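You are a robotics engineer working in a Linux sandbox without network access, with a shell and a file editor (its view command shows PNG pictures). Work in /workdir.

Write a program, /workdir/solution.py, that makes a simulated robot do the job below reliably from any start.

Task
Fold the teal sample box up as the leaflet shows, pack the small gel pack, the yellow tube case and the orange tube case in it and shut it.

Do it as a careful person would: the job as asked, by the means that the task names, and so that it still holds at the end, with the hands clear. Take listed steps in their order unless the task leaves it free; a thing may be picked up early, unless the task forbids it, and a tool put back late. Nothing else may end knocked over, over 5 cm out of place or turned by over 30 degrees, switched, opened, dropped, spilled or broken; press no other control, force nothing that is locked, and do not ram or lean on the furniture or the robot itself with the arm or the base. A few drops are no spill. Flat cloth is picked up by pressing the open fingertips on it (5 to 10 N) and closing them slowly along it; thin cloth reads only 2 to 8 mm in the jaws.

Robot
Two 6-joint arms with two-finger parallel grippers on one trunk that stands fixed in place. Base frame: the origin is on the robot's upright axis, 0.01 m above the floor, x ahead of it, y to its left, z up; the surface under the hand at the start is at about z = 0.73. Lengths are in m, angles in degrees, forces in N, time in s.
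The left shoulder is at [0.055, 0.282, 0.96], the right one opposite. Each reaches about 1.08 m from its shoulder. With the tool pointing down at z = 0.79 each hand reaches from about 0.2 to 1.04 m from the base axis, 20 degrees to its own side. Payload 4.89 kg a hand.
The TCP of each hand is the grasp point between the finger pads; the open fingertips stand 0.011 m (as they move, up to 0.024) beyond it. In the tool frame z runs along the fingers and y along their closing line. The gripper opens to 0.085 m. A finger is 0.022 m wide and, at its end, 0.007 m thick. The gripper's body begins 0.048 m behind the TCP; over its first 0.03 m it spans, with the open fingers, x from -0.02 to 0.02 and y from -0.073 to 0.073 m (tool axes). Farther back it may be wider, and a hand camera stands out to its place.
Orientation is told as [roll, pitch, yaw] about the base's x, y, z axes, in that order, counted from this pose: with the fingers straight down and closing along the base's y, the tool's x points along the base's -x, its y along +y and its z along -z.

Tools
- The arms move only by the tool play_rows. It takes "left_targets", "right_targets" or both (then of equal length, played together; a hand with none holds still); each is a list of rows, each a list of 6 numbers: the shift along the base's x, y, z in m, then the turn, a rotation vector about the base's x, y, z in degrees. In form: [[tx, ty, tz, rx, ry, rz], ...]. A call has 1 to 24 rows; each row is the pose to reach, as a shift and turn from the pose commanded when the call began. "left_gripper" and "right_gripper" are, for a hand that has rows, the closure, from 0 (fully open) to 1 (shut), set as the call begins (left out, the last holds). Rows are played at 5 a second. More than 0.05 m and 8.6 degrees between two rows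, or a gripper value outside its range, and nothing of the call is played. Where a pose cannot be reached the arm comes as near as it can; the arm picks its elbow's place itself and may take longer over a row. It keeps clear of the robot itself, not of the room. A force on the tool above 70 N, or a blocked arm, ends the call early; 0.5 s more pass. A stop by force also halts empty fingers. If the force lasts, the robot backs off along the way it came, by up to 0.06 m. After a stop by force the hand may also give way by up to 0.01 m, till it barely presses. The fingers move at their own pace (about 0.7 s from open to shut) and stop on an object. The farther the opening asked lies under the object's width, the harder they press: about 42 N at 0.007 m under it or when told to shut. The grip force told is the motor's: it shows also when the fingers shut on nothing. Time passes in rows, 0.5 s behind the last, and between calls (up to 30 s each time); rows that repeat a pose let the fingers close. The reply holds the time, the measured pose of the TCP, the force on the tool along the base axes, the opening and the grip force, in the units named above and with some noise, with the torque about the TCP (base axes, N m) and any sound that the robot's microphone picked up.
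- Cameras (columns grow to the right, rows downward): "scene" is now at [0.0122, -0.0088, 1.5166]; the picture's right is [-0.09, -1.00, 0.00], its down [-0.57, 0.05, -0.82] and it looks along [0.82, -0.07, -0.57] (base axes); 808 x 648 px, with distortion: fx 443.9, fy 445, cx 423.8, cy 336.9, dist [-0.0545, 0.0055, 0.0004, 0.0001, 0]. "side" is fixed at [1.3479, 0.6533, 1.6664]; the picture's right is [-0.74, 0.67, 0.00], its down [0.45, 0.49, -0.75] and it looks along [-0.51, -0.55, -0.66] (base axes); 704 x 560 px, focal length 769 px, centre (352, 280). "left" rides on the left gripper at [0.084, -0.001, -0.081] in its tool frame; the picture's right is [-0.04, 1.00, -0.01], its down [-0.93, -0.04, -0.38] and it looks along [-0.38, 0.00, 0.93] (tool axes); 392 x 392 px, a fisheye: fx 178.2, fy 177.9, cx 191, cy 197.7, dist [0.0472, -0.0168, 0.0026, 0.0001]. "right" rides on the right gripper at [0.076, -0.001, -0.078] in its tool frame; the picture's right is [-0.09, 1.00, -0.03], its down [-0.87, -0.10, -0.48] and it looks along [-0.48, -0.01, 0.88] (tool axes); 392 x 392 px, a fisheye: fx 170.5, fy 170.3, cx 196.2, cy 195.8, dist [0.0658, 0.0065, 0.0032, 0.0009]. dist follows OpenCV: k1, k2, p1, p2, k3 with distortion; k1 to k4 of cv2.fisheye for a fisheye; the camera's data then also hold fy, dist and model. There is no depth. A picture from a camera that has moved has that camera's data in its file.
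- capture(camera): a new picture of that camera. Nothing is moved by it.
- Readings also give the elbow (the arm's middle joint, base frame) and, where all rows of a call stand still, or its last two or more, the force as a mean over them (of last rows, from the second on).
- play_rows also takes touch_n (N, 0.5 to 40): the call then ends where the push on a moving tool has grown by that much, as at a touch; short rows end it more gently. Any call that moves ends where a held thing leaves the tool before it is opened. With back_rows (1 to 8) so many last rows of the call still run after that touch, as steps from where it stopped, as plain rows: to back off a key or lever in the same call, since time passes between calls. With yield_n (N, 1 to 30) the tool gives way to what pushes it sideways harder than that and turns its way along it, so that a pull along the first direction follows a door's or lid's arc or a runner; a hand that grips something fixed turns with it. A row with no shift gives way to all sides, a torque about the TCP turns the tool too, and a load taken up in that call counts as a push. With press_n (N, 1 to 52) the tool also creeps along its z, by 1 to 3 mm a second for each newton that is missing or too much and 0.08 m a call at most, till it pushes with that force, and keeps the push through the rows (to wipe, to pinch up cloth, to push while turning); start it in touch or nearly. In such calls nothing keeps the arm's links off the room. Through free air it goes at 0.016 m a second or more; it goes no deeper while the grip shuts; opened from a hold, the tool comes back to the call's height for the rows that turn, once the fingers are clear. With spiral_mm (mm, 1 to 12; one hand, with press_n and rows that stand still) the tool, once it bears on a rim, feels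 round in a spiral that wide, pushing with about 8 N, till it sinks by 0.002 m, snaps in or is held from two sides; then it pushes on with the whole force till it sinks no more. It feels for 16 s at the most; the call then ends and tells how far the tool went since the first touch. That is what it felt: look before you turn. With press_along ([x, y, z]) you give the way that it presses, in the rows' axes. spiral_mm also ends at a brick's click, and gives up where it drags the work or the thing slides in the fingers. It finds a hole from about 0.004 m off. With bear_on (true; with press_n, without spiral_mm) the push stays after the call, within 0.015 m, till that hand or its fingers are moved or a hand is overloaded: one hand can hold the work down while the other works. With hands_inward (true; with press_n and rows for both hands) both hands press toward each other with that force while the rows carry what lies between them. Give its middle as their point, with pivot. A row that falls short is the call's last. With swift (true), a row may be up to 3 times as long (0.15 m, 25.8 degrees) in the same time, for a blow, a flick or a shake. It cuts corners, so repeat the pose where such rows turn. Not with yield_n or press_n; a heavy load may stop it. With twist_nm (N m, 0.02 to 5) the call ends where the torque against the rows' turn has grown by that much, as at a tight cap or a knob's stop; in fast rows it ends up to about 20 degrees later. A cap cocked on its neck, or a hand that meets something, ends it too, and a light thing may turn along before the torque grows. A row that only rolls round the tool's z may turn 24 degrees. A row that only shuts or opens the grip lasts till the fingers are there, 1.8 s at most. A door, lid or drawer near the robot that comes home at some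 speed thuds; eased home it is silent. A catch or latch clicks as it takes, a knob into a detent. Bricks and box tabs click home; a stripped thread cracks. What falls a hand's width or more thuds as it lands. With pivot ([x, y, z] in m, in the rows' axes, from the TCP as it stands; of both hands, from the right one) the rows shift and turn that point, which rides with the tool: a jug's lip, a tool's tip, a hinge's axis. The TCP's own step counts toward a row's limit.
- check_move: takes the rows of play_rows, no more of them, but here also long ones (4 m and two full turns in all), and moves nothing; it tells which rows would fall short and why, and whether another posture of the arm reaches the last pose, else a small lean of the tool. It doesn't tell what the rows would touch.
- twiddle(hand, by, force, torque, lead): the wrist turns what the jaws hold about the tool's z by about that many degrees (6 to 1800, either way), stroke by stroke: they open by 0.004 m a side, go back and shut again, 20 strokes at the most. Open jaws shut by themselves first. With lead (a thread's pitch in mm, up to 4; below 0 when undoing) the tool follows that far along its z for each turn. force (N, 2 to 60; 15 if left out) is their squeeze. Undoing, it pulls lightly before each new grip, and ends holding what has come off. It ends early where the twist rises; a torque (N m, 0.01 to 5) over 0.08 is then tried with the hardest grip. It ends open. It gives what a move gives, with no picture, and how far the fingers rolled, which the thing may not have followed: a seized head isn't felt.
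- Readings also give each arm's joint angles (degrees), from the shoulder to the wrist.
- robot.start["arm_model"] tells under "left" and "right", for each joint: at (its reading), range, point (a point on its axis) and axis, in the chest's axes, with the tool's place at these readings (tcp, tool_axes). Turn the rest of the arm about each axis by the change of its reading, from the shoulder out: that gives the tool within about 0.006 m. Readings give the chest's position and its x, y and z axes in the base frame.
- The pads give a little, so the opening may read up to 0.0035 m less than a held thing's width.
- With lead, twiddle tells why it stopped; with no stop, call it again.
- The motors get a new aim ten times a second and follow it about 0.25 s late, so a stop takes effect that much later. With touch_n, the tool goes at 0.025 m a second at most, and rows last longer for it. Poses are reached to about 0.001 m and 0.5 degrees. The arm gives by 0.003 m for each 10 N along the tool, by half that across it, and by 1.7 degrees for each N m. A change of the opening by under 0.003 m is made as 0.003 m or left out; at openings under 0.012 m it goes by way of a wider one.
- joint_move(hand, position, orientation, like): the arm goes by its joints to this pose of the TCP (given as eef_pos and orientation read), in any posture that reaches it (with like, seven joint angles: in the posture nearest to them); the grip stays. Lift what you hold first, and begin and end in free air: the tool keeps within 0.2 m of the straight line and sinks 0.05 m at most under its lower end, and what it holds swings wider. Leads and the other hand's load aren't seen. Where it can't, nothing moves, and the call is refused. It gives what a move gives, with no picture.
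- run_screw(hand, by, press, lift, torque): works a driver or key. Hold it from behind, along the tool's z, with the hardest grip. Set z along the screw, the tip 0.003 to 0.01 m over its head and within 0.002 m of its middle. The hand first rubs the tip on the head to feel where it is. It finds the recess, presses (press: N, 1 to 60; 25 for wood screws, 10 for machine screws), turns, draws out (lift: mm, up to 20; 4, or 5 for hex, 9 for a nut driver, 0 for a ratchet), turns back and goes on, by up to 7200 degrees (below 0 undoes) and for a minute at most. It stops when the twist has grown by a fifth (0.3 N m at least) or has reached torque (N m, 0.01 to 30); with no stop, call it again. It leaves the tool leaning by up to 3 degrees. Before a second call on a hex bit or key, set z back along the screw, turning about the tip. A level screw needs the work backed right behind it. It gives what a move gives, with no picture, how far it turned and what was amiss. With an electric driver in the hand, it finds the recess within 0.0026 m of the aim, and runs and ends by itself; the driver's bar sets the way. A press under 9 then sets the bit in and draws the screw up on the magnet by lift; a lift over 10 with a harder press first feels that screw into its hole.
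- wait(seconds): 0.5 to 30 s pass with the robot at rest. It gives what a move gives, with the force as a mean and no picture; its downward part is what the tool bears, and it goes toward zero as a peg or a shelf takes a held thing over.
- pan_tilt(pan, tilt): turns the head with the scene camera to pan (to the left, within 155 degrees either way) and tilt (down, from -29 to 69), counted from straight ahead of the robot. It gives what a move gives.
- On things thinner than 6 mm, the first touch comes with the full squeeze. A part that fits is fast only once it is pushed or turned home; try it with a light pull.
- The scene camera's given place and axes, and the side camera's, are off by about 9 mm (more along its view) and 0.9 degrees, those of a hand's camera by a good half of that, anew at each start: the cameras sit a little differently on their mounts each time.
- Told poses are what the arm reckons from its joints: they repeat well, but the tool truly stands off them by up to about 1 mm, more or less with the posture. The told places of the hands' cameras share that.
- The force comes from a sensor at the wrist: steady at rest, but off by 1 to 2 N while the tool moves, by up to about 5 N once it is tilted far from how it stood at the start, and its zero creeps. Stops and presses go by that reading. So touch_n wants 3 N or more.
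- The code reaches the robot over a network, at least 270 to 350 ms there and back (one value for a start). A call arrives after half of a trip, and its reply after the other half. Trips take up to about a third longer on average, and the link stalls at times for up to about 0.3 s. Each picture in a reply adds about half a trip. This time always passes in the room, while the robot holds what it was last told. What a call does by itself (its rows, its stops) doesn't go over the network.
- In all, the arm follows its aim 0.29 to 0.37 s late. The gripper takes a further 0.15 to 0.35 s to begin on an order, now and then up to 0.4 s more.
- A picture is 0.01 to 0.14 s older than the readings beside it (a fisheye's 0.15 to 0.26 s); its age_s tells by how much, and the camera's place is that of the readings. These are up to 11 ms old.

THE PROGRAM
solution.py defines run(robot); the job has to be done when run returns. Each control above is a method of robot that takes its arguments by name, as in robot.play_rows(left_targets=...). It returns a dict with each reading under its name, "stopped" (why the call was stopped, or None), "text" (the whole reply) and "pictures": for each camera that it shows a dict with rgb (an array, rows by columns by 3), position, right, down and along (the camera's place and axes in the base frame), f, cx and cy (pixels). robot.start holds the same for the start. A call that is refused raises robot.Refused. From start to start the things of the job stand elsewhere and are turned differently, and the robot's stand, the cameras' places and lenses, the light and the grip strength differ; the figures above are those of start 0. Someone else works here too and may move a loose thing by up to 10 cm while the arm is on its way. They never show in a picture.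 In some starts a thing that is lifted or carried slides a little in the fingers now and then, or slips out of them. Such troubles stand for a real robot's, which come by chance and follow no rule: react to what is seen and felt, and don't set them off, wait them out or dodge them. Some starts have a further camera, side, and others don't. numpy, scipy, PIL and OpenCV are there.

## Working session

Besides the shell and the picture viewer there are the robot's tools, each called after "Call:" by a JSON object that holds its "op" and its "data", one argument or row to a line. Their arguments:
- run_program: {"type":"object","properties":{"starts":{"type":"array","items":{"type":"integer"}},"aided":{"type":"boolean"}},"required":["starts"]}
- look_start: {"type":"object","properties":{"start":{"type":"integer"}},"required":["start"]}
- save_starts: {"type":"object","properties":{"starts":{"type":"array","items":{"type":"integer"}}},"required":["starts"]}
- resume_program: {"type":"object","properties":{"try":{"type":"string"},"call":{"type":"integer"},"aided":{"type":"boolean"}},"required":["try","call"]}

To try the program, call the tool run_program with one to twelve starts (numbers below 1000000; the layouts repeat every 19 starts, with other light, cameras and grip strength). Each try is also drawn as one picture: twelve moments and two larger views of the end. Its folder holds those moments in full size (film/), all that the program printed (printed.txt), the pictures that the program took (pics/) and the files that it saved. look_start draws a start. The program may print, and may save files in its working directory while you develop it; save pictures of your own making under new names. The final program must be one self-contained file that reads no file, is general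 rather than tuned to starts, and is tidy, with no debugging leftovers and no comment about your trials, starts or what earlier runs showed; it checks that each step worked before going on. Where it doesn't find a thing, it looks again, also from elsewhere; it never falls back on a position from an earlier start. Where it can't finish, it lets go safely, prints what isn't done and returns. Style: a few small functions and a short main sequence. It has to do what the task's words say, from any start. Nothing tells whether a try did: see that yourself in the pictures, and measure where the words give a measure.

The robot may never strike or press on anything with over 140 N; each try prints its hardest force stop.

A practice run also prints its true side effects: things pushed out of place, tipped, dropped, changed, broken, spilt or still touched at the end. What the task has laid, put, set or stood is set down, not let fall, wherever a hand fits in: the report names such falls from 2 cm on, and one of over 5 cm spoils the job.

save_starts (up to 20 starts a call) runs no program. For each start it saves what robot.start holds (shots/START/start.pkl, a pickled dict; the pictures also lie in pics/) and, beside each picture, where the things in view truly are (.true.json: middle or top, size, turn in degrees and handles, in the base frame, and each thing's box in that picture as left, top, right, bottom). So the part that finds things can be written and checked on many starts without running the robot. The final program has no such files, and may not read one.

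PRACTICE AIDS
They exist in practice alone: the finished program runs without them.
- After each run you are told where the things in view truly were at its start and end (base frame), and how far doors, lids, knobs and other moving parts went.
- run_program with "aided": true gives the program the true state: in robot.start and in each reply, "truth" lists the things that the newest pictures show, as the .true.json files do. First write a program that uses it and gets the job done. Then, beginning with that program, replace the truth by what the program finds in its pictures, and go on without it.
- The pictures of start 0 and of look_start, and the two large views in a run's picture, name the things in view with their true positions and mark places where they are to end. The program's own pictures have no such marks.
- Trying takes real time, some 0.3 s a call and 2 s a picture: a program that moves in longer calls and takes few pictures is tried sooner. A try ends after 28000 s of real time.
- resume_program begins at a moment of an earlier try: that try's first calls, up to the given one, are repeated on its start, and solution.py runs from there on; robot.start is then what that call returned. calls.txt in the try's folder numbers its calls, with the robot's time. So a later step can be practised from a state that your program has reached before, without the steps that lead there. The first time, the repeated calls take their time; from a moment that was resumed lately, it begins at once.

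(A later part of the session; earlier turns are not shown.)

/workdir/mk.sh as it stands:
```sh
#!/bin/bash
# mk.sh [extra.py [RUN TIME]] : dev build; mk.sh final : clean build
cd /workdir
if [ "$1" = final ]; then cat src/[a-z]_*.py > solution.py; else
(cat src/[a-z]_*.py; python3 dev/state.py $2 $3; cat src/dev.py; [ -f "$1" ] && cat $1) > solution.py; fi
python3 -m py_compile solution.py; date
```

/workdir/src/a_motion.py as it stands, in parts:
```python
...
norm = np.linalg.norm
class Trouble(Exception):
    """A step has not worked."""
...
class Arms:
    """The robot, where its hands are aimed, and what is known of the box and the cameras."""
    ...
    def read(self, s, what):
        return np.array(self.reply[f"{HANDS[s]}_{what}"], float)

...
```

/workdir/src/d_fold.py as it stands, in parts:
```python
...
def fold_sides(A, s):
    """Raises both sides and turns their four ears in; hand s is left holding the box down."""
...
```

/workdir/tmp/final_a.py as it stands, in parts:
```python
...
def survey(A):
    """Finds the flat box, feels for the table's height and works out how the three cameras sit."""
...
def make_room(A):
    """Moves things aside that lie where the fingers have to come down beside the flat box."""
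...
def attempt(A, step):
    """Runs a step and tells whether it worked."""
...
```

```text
truly, parts that move: teal sample box left front ear turns from 90 (shut) to 0 (open) degrees: -0 at the start, -42.4 to 129.5 on the way, 89.6 at the end; teal sample box left side turns from 90 (shut) to 0 (open) degrees: 0 at the start, 0 to 150 on the way, 89.9 at the end; teal sample box wall top turns from 90 (shut) to 0 (open) degrees: -0 at the start, -0 to 98.6 on the way, 87.2 at the end; teal sample box inner wall turns from 90 (shut) to 0 (open) degrees: 0 at the start, -1.6 to 108.7 on the way, 91.8 at the end; teal sample box front wall turns from 90 (shut) to 0 (open) degrees: -0 at the start, -0 to 90.6 on the way, 89.3 at the end; teal sample box left back ear turns from 90 (shut) to 0 (open) degrees: 0 at the start, -42.3 to 167.3 on the way, 89.4 at the end; teal sample box right front ear turns from 90 (shut) to 0 (open) degrees: -0 at the start, -40.5 to 127.6 on the way, 89.6 at the end; teal sample box right side turns from 90 (shut) to 0 (open) degrees: 0 at the start, 0 to 149.6 on the way, 90.5 at the end

start 106: the program ran to its end; ended at 615 s after 304 calls; force stops 0; side effects: none; picture: runs/060_start106/film.png
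truly, at the start (base frame, m): teal sample box middle [0.657, 0.036, 0.736], turned -111.0 degrees; small gel pack middle [0.616, 0.276, 0.744]; teal sample box inside top [0.659, 0.036, 0.737], turned -111.0 degrees; yellow tube case middle [0.667, -0.175, 0.744], turned -117.0 degrees; orange tube case middle [0.824, -0.179, 0.744], turned -91.0 degrees; teal sample box right lid wing middle [0.776, -0.119, 0.736], turned to 0.0 degrees (shut 90.0, open 0.0); teal sample box right back ear middle [0.696, -0.1, 0.736], turned to 0.0 degrees (shut 90.0, open 0.0); teal sample box left front ear middle [0.616, 0.174, 0.736], turned to -0.0 degrees (shut 90.0, open 0.0); teal sample box right side middle [0.617, -0.071, 0.736], turned to 0.0 degrees (shut 90.0, open 0.0); teal sample box left side middle [0.698, 0.143, 0.736], turned to 0.0 degrees (shut 90.0, open 0.0); teal sample box front wall middle [0.579, 0.066, 0.736], turned to -0.0 degrees (shut 90.0, open 0.0); teal sample box wall top middle [0.554, 0.075, 0.736], turned to -0.0 degrees (shut 90.0, open 0.0); teal sample box left back ear middle [0.776, 0.113, 0.736], turned to 0.0 degrees (shut 90.0, open 0.0); teal sample box inner wall middle [0.531, 0.084, 0.736], turned to 0.0 degrees (shut 90.0, open 0.0); teal sample box right front ear middle [0.536, -0.04, 0.736], turned to -0.0 degrees (shut 90.0, open 0.0); teal sample box lid middle [0.81, -0.021, 0.736], turned to -0.0 degrees (shut 90.0, open 0.0)
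truly, at the end (base frame, m): teal sample box middle [0.594, 0.063, 0.736], turned -111.0 degrees; small gel pack middle [0.618, 0.111, 0.747]; teal sample box inside top [0.596, 0.062, 0.737], turned -111.0 degrees; yellow tube case middle [0.578, 0.008, 0.747], turned -111.0 degrees; orange tube case middle [0.598, 0.06, 0.747], turned -112.0 degrees; teal sample box left front ear middle [0.562, 0.143, 0.758], turned to 89.6 degrees (shut 90.0, open 0.0); teal sample box left side middle [0.627, 0.148, 0.758], turned to 90.2 degrees (shut 90.0, open 0.0); teal sample box left lid wing middle [0.629, 0.141, 0.764], turned to 96.8 degrees (shut 90.0, open 0.0); teal sample box wall top middle [0.54, 0.084, 0.781], turned to 82.3 degrees (shut 90.0, open 0.0); teal sample box front wall middle [0.537, 0.085, 0.758], turned to 89.4 degrees (shut 90.0, open 0.0); teal sample box inner wall middle [0.543, 0.083, 0.759], turned to 96.7 degrees (shut 90.0, open 0.0); teal sample box lid flap middle [0.547, 0.081, 0.763], turned to 86.8 degrees (shut 90.0, open 0.0); teal lab t-shirt middle [0.814, 0.514, 0.78], its own corners (two of the hem, then the upper outer ends) [[0.844, 0.615, 0.736], [0.83, 0.583, 0.736], [0.763, 0.605, 0.765], [0.777, 0.606, 0.738]], the middle of its top edge [0.799, 0.453, 0.813], 12% lying open; teal sample box lid middle [0.601, 0.06, 0.781], turned to 92.8 degrees (shut 90.0, open 0.0); teal sample box left back ear middle [0.673, 0.104, 0.758], turned to 89.4 degrees (shut 90.0, open 0.0); teal sample box right front ear middle [0.517, 0.025, 0.758], turned to 89.6 degrees (shut 90.0, open 0.0)
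truly, parts that move: teal sample box right lid wing turns from 90 (shut) to 0 (open) degrees: 0 at the start, 0 to 172 on the way, 96.9 at the end; teal sample box right back ear turns from 90 (shut) to 0 (open) degrees: 0 at the start, -45.8 to 164.9 on the way, 89.4 at the end; teal sample box left front ear turns from 90 (shut) to 0 (open) degrees: -0 at the start, -34 to 126.7 on the way, 89.6 at the end; teal sample box right side turns from 90 (shut) to 0 (open) degrees: 0 at the start, 0 to 150.9 on the way, 89.8 at the end; teal sample box left side turns from 90 (shut) to 0 (open) degrees: 0 at the start, 0 to 148 on the way, 90.2 at the end; teal sample box front wall turns from 90 (shut) to 0 (open) degrees: -0 at the start, -0 to 90.6 on the way, 89.4 at the end; teal sample box wall top turns from 90 (shut) to 0 (open) degrees: -0 at the start, -0 to 98.6 on the way, 82.3 at the end; teal sample box left back ear turns from 90 (shut) to 0 (open) degrees: 0 at the start, -33.9 to 168.3 on the way, 89.4 at the end

start 107: the program ran to its end; ended at 628 s after 320 calls; force stops 0; side effects: none; picture: runs/060_start107/film.png
truly, at the start (base frame, m): teal sample box middle [0.749, 0.023, 0.744], turned -99.0 degrees; small gel pack middle [0.726, 0.217, 0.752]; teal sample box inside top [0.751, 0.022, 0.745], turned -99.0 degrees; yellow tube case middle [0.674, -0.226, 0.752], turned -22.0 degrees; orange tube case middle [0.757, -0.266, 0.752], turned -101.0 degrees; teal sample box right front ear middle [0.647, -0.077, 0.744], turned to -0.0 degrees (shut 90.0, open 0.0); teal sample box right side middle [0.732, -0.09, 0.744], turned to 0.0 degrees (shut 90.0, open 0.0); teal sample box left front ear middle [0.68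, 0.148, 0.744], turned to -0.0 degrees (shut 90.0, open 0.0); teal sample box inner wall middle [0.615, 0.043, 0.744], turned to 0.0 degrees (shut 90.0, open 0.0); teal sample box wall top middle [0.64, 0.039, 0.744], turned to -0.0 degrees (shut 90.0, open 0.0); teal sample box right back ear middle [0.815, -0.102, 0.744], turned to 0.0 degrees (shut 90.0, open 0.0); teal sample box front wall middle [0.666, 0.035, 0.744], turned to -0.0 degrees (shut 90.0, open 0.0); teal sample box left side middle [0.766, 0.136, 0.744], turned to 0.0 degrees (shut 90.0, open 0.0); teal sample box right lid wing middle [0.898, -0.104, 0.744], turned to 0.0 degrees (shut 90.0, open 0.0); teal sample box back wall middle [0.833, 0.01, 0.744], turned to -0.0 degrees (shut 90.0, open 0.0); teal sample box left back ear middle [0.849, 0.123, 0.744], turned to 0.0 degrees (shut 90.0, open 0.0)
truly, at the end (base frame, m): teal sample box middle [0.683, 0.034, 0.744], turned -100.0 degrees; small gel pack middle [0.699, 0.087, 0.755]; teal sample box inside top [0.685, 0.034, 0.745], turned -100.0 degrees; yellow tube case middle [0.68, -0.024, 0.755], turned -101.0 degrees; orange tube case middle [0.687, 0.029, 0.755], turned -101.0 degrees; teal sample box left front ear middle [0.636, 0.106, 0.766], turned to 89.6 degrees (shut 90.0, open 0.0); teal sample box left side middle [0.699, 0.124, 0.767], turned to 90.3 degrees (shut 90.0, open 0.0); teal sample box left lid wing middle [0.702, 0.117, 0.772], turned to 96.0 degrees (shut 90.0, open 0.0); teal sample box wall top middle [0.625, 0.044, 0.789], turned to 81.9 degrees (shut 90.0, open 0.0); teal sample box front wall middle [0.622, 0.045, 0.767], turned to 89.4 degrees (shut 90.0, open 0.0); teal sample box inner wall middle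 [0.629, 0.044, 0.768], turned to 97.1 degrees (shut 90.0, open 0.0); teal sample box lid flap middle [0.633, 0.043, 0.771], turned to 86.7 degrees (shut 90.0, open 0.0); teal sample box right side middle [0.667, -0.056, 0.767], turned to 89.9 degrees (shut 90.0, open 0.0)
truly, parts that move: teal sample box right front ear turns from 90 (shut) to 0 (open) degrees: -0 at the start, -39.5 to 127 on the way, 89.6 at the end; teal sample box right side turns from 90 (shut) to 0 (open) degrees: 0 at the start, 0 to 149.3 on the way, 89.9 at the end; teal sample box left front ear turns from 90 (shut) to 0 (open) degrees: -0 at the start, -44.6 to 128.2 on the way, 89.6 at the end; teal sample box inner wall turns from 90 (shut) to 0 (open) degrees: 0 at the start, -0.3 to 109.1 on the way, 97.1 at the end; teal sample box wall top turns from 90 (shut) to 0 (open) degrees: -0 at the start, -0 to 98.2 on the way, 81.9 at the end; teal sample box right back ear turns from 90 (shut) to 0 (open) degrees: 0 at the start, -39.5 to 166.5 on the way, 89.4 at the end; teal sample box front wall turns from 90 (shut) to 0 (open) degrees: -0 at the start, -0 to 90.6 on the way, 89.4 at the end; teal sample box left side turns from 90 (shut) to 0 (open) degrees: 0 at the start, 0 to 150.6 on the way, 90.3 at the end

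start 108: the program ran to its end; ended at 672 s after 332 calls; force stops 0; side effects: none; picture: runs/060_start108/film.png
truly, at the start (base frame, m): teal sample box middle [0.706, 0.144, 0.75], turned -99.0 degrees; small gel pack middle [0.651, 0.366, 0.758]; teal sample box inside top [0.708, 0.144, 0.752], turned -99.0 degrees; yellow tube case middle [0.685, -0.101, 0.759], turned 80.0 degrees; orange tube case middle [0.773, -0.074, 0.759], turned -140.0 degrees; teal sample box left front ear middle [0.637, 0.27, 0.75], turned to -0.0 degrees (shut 90.0, open 0.0); teal sample box inner wall middle [0.572, 0.164, 0.75], turned to 0.0 degrees (shut 90.0, open 0.0); teal sample box wall top middle [0.597, 0.161, 0.75], turned to -0.0 degrees (shut 90.0, open 0.0); teal sample box right front ear middle [0.604, 0.044, 0.75], turned to -0.0 degrees (shut 90.0, open 0.0); teal sample box front wall middle [0.623, 0.157, 0.75], turned to -0.0 degrees (shut 90.0, open 0.0); teal sample box right side middle [0.689, 0.031, 0.75], turned to 0.0 degrees (shut 90.0, open 0.0); teal sample box left side middle [0.723, 0.257, 0.75], turned to 0.0 degrees (shut 90.0, open 0.0); teal sample box right back ear middle [0.772, 0.019, 0.75], turned to 0.0 degrees (shut 90.0, open 0.0); teal sample box left back ear middle [0.806, 0.245, 0.75], turned to 0.0 degrees (shut 90.0, open 0.0); teal sample box back wall middle [0.79, 0.132, 0.75], turned to -0.0 degrees (shut 90.0, open 0.0); teal sample box right lid wing middle [0.855, 0.017, 0.75], turned to 0.0 degrees (shut 90.0, open 0.0)
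truly, at the end (base frame, m): teal sample box middle [0.64, 0.155, 0.75], turned -98.0 degrees; small gel pack middle [0.655, 0.208, 0.761]; teal sample box inside top [0.642, 0.155, 0.752], turned -98.0 degrees; yellow tube case middle [0.637, 0.099, 0.762], turned 82.0 degrees; orange tube case middle [0.644, 0.152, 0.762], turned -98.0 degrees; teal sample box left front ear middle [0.591, 0.226, 0.773], turned to 89.6 degrees (shut 90.0, open 0.0); teal sample box left side middle [0.653, 0.246, 0.773], turned to 90.2 degrees (shut 90.0, open 0.0); teal sample box left lid wing middle [0.657, 0.239, 0.778], turned to 97.1 degrees (shut 90.0, open 0.0); teal sample box wall top middle [0.582, 0.164, 0.795], turned to 87.9 degrees (shut 90.0, open 0.0); teal sample box front wall middle [0.579, 0.164, 0.773], turned to 89.3 degrees (shut 90.0, open 0.0); teal sample box inner wall middle [0.586, 0.163, 0.773], turned to 91.2 degrees (shut 90.0, open 0.0); teal sample box lid flap middle [0.59, 0.163, 0.775], turned to 86.1 degrees (shut 90.0, open 0.0); teal sample box lid middle [0.647, 0.154, 0.794], turned to 93.5 degrees (shut 90.0, open 0.0); teal sample box left back ear middle [0.707, 0.213, 0.772], turned to 89.4 degrees (shut 90.0, open 0.0); teal sample box right front ear middle [0.573, 0.101, 0.773], turned to 89.6 degrees (shut 90.0, open 0.0); teal sample box back wall middle [0.702, 0.147, 0.773], turned to 87.3 degrees (shut 90.0, open 0.0)
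truly, parts that move: teal sample box left front ear turns from 90 (shut) to 0 (open) degrees: -0 at the start, -28 to 127.8 on the way, 89.6 at the end; teal sample box inner wall turns from 90 (shut) to 0 (open) degrees: 0 at the start, -1.5 to 108.9 on the way, 91.2 at the end; teal sample box wall top turns from 90 (shut) to 0 (open) degrees: -0 at the start, -0 to 98.5 on the way, 87.9 at the end; teal sample box right front ear turns from 90 (shut) to 0 (open) degrees: -0 at the start, -39.8 to 126.9 on the way, 89.6 at the end; teal sample box front wall turns from 90 (shut) to 0 (open) degrees: -0 at the start, -0 to 90.6 on the way, 89.3 at the end; teal sample box right side turns from 90 (shut) to 0 (open) degrees: 0 at the start, 0 to 149.4 on the way, 89.8 at the end; teal sample box left side turns from 90 (shut) to 0 (open) degrees: 0 at the start, 0 to 146.7 on the way, 90.2 at the end; teal sample box right back ear turns from 90 (shut) to 0 (open) degrees: 0 at the start, -39.7 to 166.5 on the way, 89.4 at the end

start 109: the program ran to its end; ended at 584 s after 302 calls; force stops 0; side effects: none; picture: runs/060_start109/film.png
truly, at the start (base frame, m): teal sample box middle [0.639, 0.115, 0.75], turned -94.0 degrees; small gel pack middle [0.609, 0.324, 0.757]; teal sample box inside top [0.64, 0.115, 0.751], turned -94.0 degrees; yellow tube case middle [0.737, -0.097, 0.759], turned 2.0 degrees; orange tube case middle [0.641, -0.125, 0.759], turned 129.0 degrees; teal sample box left front ear middle [0.561, 0.235, 0.75], turned to -0.0 degrees (shut 90.0, open 0.0); teal sample box right front ear middle [0.543, 0.008, 0.75], turned to -0.0 degrees (shut 90.0, open 0.0); teal sample box left side middle [0.647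, 0.229, 0.75], turned to 0.0 degrees (shut 90.0, open 0.0); teal sample box right side middle [0.63, 0.001, 0.75], turned to 0.0 degrees (shut 90.0, open 0.0); teal sample box left back ear middle [0.731, 0.222, 0.75], turned to 0.0 degrees (shut 90.0, open 0.0); teal sample box right back ear middle [0.713, -0.005, 0.75], turned to 0.0 degrees (shut 90.0, open 0.0); teal lab t-shirt middle [0.8, 0.593, 0.794], its own corners (two of the hem, then the upper outer ends) [[0.83, 0.695, 0.75], [0.816, 0.662, 0.75], [0.749, 0.685, 0.779], [0.763, 0.685, 0.752]], the middle of its top edge [0.785, 0.532, 0.827], 12% lying open; teal sample box front wall middle [0.555, 0.121, 0.75], turned to -0.0 degrees (shut 90.0, open 0.0); teal sample box wall top middle [0.529, 0.123, 0.75], turned to -0.0 degrees (shut 90.0, open 0.0); teal sample box inner wall middle [0.503, 0.125, 0.75], turned to 0.0 degrees (shut 90.0, open 0.0); teal sample box left lid wing middle [0.812, 0.205, 0.75], turned to 0.0 degrees (shut 90.0, open 0.0)
truly, at the end (base frame, m): teal sample box middle [0.574, 0.119, 0.75], turned -94.0 degrees; small gel pack middle [0.584, 0.171, 0.761]; teal sample box inside top [0.575, 0.119, 0.751], turned -94.0 degrees; yellow tube case middle [0.575, 0.061, 0.762], turned -94.0 degrees; orange tube case middle [0.578, 0.115, 0.762], turned 86.0 degrees; teal sample box left side middle [0.58, 0.21, 0.773], turned to 90.4 degrees (shut 90.0, open 0.0); teal sample box left lid wing middle [0.584, 0.204, 0.779], turned to 96.7 degrees (shut 90.0, open 0.0); teal sample box left front ear middle [0.52, 0.186, 0.772], turned to 89.6 degrees (shut 90.0, open 0.0); teal sample box wall top middle [0.515, 0.123, 0.795], turned to 89.4 degrees (shut 90.0, open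 0.0); teal sample box left back ear middle [0.637, 0.181, 0.772], turned to 89.4 degrees (shut 90.0, open 0.0); teal sample box lid flap middle [0.524, 0.122, 0.777], turned to 86.8 degrees (shut 90.0, open 0.0); teal sample box front wall middle [0.512, 0.123, 0.773], turned to 89.3 degrees (shut 90.0, open 0.0); teal sample box inner wall middle [0.519, 0.123, 0.773], turned to 89.7 degrees (shut 90.0, open 0.0); teal sample box lid middle [0.581, 0.119, 0.795], turned to 92.7 degrees (shut 90.0, open 0.0); teal sample box back wall middle [0.636, 0.115, 0.773], turned to 87.2 degrees (shut 90.0, open 0.0); teal sample box right front ear middle [0.511, 0.06, 0.773], turned to 89.6 degrees (shut 90.0, open 0.0)
truly, parts that move: teal sample box left front ear turns from 90 (shut) to 0 (open) degrees: -0 at the start, -39.2 to 127.5 on the way, 89.6 at the end; teal sample box right front ear turns from 90 (shut) to 0 (open) degrees: -0 at the start, -38.5 to 127 on the way, 89.6 at the end; teal sample box left side turns from 90 (shut) to 0 (open) degrees: 0 at the start, 0 to 149.3 on the way, 90.4 at the end; teal sample box right side turns from 90 (shut) to 0 (open) degrees: 0 at the start, 0 to 149.1 on the way, 89.8 at the end; teal sample box left back ear turns from 90 (shut) to 0 (open) degrees: 0 at the start, -39.2 to 167.2 on the way, 89.4 at the end; teal sample box right back ear turns from 90 (shut) to 0 (open) degrees: 0 at the start, -38.5 to 165.9 on the way, 89.4 at the end; teal sample box front wall turns from 90 (shut) to 0 (open) degrees: -0 at the start, -0 to 90.6 on the way, 89.3 at the end; teal sample box wall top turns from 90 (shut) to 0 (open) degrees: -0 at the start, -0 to 98.5 on the way, 89.4 at the end
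```

```bash
cd /workdir; ls runs/060_start103; sed -n 22,37p runs/060_start103/calls.txt | cut -c1-220; cat > tmp/x1.py <<'E'
def run(robot):
    A = Arms(robot); survey(A); make_room(A); home = A.home
    s = 1 if home.yaw > np.degrees(np.arctan2(home.origin[1], home.origin[0])) else -1
    global fold_ear
    def fold_ear(*a): raise Trouble("enough")
    attempt(A, lambda A: fold_sides(A, s))
E
./mk.sh tmp/x1.py
```

```text
calls.txt
film
film.png
pics
printed.txt
solution.py
22 48.3 s capture
23 48.9 s capture
24 49.4 s capture
25 52.0 s play_rows
26 53.9 s play_rows
27 56.1 s play_rows
28 57.7 s wait
29 59.2 s play_rows
30 60.8 s wait
31 66.6 s play_rows
32 70.6 s play_rows
33 72.3 s wait
34 74.5 s play_rows
35 76.2 s wait
36 78.8 s play_rows
37 83.2 s play_rows
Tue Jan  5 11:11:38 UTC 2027
```

View /workdir/runs/060_start103/film.png

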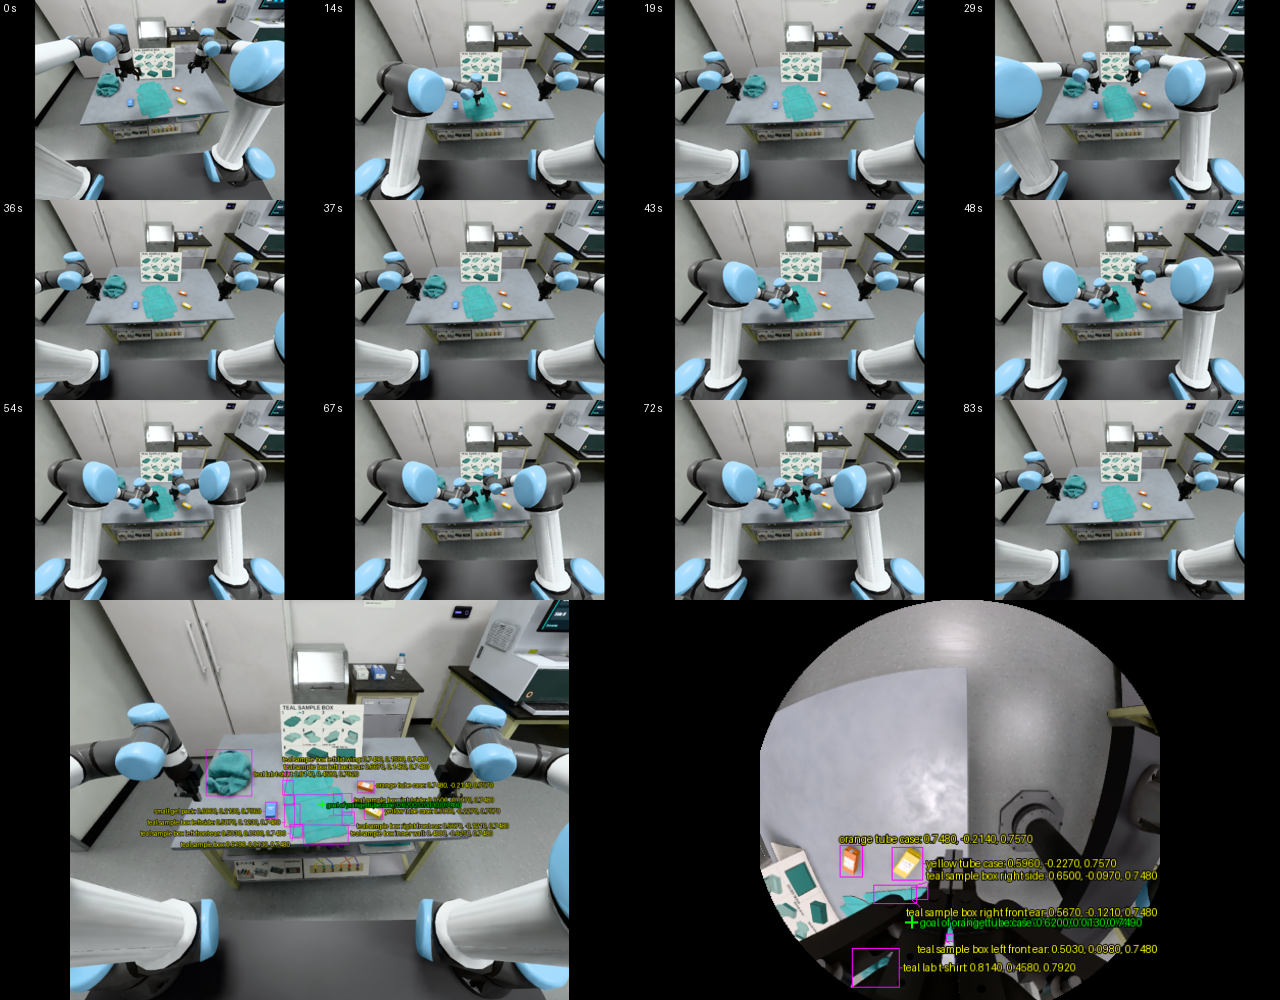

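Call:
{"op": "run_program", "data": {
  "starts": [103],
  "aided": true
}}

```text
start 103: the program ran to its end; ended at 116 s after 54 calls; force stops 0; side effects: sb box is still touched; picture: runs/061_start103/film.png
truly, at the start (base frame, m): teal sample box middle [0.621, 0.009, 0.747], turned -74.0 degrees; small gel pack middle [0.606, 0.213, 0.756]; teal sample box inside top [0.623, 0.01, 0.749], turned -74.0 degrees; yellow tube case middle [0.596, -0.227, 0.757], turned 145.0 degrees; orange tube case middle [0.748, -0.214, 0.757], turned -24.0 degrees; teal sample box left side middle [0.589, 0.119, 0.747], turned to 0.0 degrees (shut 90.0, open 0.0); teal sample box left front ear middle [0.506, 0.095, 0.747], turned to -0.0 degrees (shut 90.0, open 0.0); teal sample box left back ear middle [0.67, 0.142, 0.747], turned to 0.0 degrees (shut 90.0, open 0.0); teal sample box right side middle [0.653, -0.1, 0.747], turned to 0.0 degrees (shut 90.0, open 0.0); teal sample box right front ear middle [0.569, -0.124, 0.747], turned to -0.0 degrees (shut 90.0, open 0.0); teal sample box front wall middle [0.54, -0.014, 0.747], turned to -0.0 degrees (shut 90.0, open 0.0); teal sample box wall top middle [0.515, -0.021, 0.747], turned to -0.0 degrees (shut 90.0, open 0.0); teal sample box right back ear middle [0.733, -0.077, 0.747], turned to 0.0 degrees (shut 90.0, open 0.0); teal sample box inner wall middle [0.491, -0.028, 0.747], turned to 0.0 degrees (shut 90.0, open 0.0); teal sample box back wall middle [0.702, 0.033, 0.747], turned to -0.0 degrees (shut 90.0, open 0.0); teal sample box left lid wing middle [0.752, 0.155, 0.747], turned to 0.0 degrees (shut 90.0, open 0.0)
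truly, at the end (base frame, m): teal sample box middle [0.622, 0.008, 0.747], turned -74.0 degrees; small gel pack middle [0.606, 0.213, 0.756]; teal sample box inside top [0.624, 0.009, 0.749], turned -74.0 degrees; yellow tube case middle [0.596, -0.227, 0.757], turned 145.0 degrees; orange tube case middle [0.748, -0.214, 0.757], turned -24.0 degrees; teal sample box right side middle [0.648, -0.081, 0.77], turned to 87.2 degrees (shut 90.0, open 0.0); teal sample box left side middle [0.596, 0.097, 0.77], turned to 87.9 degrees (shut 90.0, open 0.0); teal sample box front wall middle [0.541, -0.015, 0.748], turned to -0.0 degrees (shut 90.0, open 0.0); teal sample box back wall middle [0.703, 0.032, 0.747], turned to 0.0 degrees (shut 90.0, open 0.0); teal sample box right back ear middle [0.73, -0.064, 0.77], turned to -15.4 degrees (shut 90.0, open 0.0); teal sample box right front ear middle [0.568, -0.112, 0.77], turned to -15.4 degrees (shut 90.0, open 0.0); teal sample box left back ear middle [0.673, 0.128, 0.77], turned to -18.2 degrees (shut 90.0, open 0.0); teal sample box left front ear middle [0.512, 0.082, 0.77], turned to -18.2 degrees (shut 90.0, open 0.0); teal sample box wall top middle [0.517, -0.023, 0.748], turned to -0.0 degrees (shut 90.0, open 0.0); teal sample box inner wall middle [0.492, -0.03, 0.748], turned to -0.0 degrees (shut 90.0, open 0.0); teal sample box lid middle [0.779, 0.054, 0.748], turned to -0.0 degrees (shut 90.0, open 0.0)
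truly, parts that move: teal sample box left side turns from 90 (shut) to 0 (open) degrees: 0 at the start, 0 to 149.1 on the way, 87.9 at the end; teal sample box left front ear turns from 90 (shut) to 0 (open) degrees: -0 at the start, -38.6 to -0 on the way, -18.2 at the end; teal sample box left back ear turns from 90 (shut) to 0 (open) degrees: 0 at the start, -38.5 to 0 on the way, -18.2 at the end; teal sample box right side turns from 90 (shut) to 0 (open) degrees: 0 at the start, 0 to 147.8 on the way, 87.2 at the end; teal sample box right front ear turns from 90 (shut) to 0 (open) degrees: -0 at the start, -33.1 to -0 on the way, -15.4 at the end; teal sample box front wall turns from 90 (shut) to 0 (open) degrees: -0 at the start, -0 to -0 on the way, -0 at the end; teal sample box wall top turns from 90 (shut) to 0 (open) degrees: -0 at the start, -0 to -0 on the way, -0 at the end; teal sample box right back ear turns from 90 (shut) to 0 (open) degrees: 0 at the start, -33.1 to 0 on the way, -15.4 at the end
Stopped in <lambda>: enough.
```

```bash
cd /workdir && cut -c1-150 runs/061_start103/log.txt | tail -n +8; python3 - <<'E'
import glob,re,numpy as np
S={}
for f in glob.glob('runs/05[2-9]_*/log.txt'):
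    L=open(f).read().splitlines()
    for i,l in enumerate(L):
        if l.startswith('      felt') and 'lift_edge' in L[i-1]:
            p=[float(x) for x in re.search(r'[LR]\(([^)]*)\)',L[i-1])[1].split()]
            k='side' if abs(p[0])<20 else 'front' if p[0]<0 else 'flap' if p[0]>230 else 'wing'
            S.setdefault(k,[]).append(np.linalg.norm(np.array(re.findall(r'-?[\d.]+',l),float)))
for k,v in S.items():
    v=np.sort(v); print(k,len(v),'low',v[v<1.8].round(1),'high',v[v>=1.8][:8].round(1),'median',np.median(v).round(1))
E
```

```text
      fit True 52+89/141 50+53/103 49+55/104 33+55/90 52+90/142 moved (12.1 -19.2 -1.8) ERR (0.3 0.3 0.1 0.0) (8.6 -15.4 -9.0 0.1 0.6 -0.3) (0.3 -1.4 
 35.9 park L(-27 414 214) F(0.0 -0.6 0.2) R(-250 -354 214) F(-0.0 0.2 0.8) box(-1 0 2) y0 t0 
      spot scene sma (44 201) y-13 79x45.2 (-324 440) y2 104x48.0 ERR (-1.9 -1.5 10.0)
      spot scene yel (-89 -221) y39 77x38.8 ERR (-0.4 1.6 11.0) y-0.3 (34 73 21)
      spot scene ora (61 -250) y50 79x42.2 ERR (-0.6 1.5 11.0) y0.1 (34 73 21)
 42.5 hold/bear L(-0 4 7) F(0.6 -7.0 42.3) box(-1 0 1) y0 t0 
 44.0 fold_sides/rise R(-250 -354 214) F(-0.0 -0.1 0.5)  
 47.9 look_from_aside R(1 -160 100) F(0.6 -0.2 0.0) box(0 1 1) y0 t0 
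      fit True 34+22/57 0+0/0 24+17/41 moved (0.0 0.2 -0.1) ERR (0.2 0.1 0.4 -0.1)
 51.9 lift_edge R(1 -156 -0) F(-2.0 1.0 5.2) box(0 0 1) y0 t0 
 53.8 lift_edge R(1 -147 -0) F(-0.9 -15.4 5.8)  
 56.1 lift_edge R(1 -127 37) F(-3.3 -13.4 12.4) box(0 1 1) y0 t0 RS56
 59.1 lift_edge/felt R(0 -152 22) F(0.1 1.0 0.4)  RS27
      felt (2.47 13.96 -12.20)
 70.6 crease R(1 -72 21) F(-2.7 -5.0 9.6) box(0 2 1) y0 t0 RS148 RFE-32 RBE-32
 74.5 crease/felt R(0 -138 35) F(0.7 1.0 -0.1)  RS87 RFE-15 RBE-15
      felt (2.68 5.68 -9.10)
 77.4 crease R(0 -138 74) F(0.3 -0.2 0.7)  
 80.9 hold/bear R(0 -32 6) F(0.3 8.6 45.6)  
 84.0 fold_sides/rise L(-1 6 77) F(0.3 -0.1 0.1)  
 86.2 look_from_aside L(-0 159 100) F(0.4 -0.1 -0.4)  
      fit True 40+31/72 23+17/40 0+0/0 moved (0.5 2.2 0.3) ERR (0.3 0.3 0.2 0.0)
 90.2 lift_edge L(0 155 -0) F(-1.6 0.5 7.2) box(0 -1 1) y0 t0 
 92.0 lift_edge L(1 146 0) F(-0.7 18.4 9.5)  
 94.2 lift_edge L(1 125 38) F(-1.6 15.1 15.6) box(0 -3 1) y0 t0 LS56
 97.3 lift_edge/felt L(0 151 22) F(-0.3 -0.7 0.1)  LS27
      felt (0.54 -15.17 -14.90)
108.8 crease L(1 70 20) F(-0.3 5.0 8.5) box(0 -4 1) y0 t0 LS149 LFE-37 LBE-37
112.7 crease/felt L(0 136 35) F(-0.1 -0.2 0.0)  LS88 LFE-18 LBE-18
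      felt (0.32 -4.58 -8.80)
115.6 crease L(0 137 75) F(-0.0 -0.1 0.0)  
side 136 low [0.2 0.3 0.5 0.5 0.8 0.9 1.  1.  1.2 1.3 1.4] high [3.2 3.9 4.  4.5 4.5 4.6 4.9 5. ] median 17.3
front 125 low [0.2 0.4 0.4 0.4 0.5 0.5 0.5 0.5 0.5 0.6 0.6 0.6 0.6 0.7 0.7 0.7 0.7 0.7
 0.7 0.8 0.8 0.8 0.8 0.8 0.8 0.8 0.8 0.8 0.8 0.8 0.8 0.9 0.9 0.9 0.9 0.9
 0.9 0.9 0.9 0.9 0.9 1.  1.  1.  1.  1.1 1.1 1.1 1.1 1.1 1.2 1.2 1.2 1.2
 1.2 1.3 1.3 1.5 1.5 1.6 1.6 1.7 1.8] high [2.  2.1 2.1 2.1 2.1 2.2 2.3 2.4] median 1.8
wing 126 low [0.7 0.8 0.9 1. ] high [ 4.6  5.   5.4  5.6 13.  13.4 13.5 13.5] median 16.6
flap 61 low [] high [12.1 12.5 12.7 12.8 12.8 12.9 12.9 13. ] median 14.1
```

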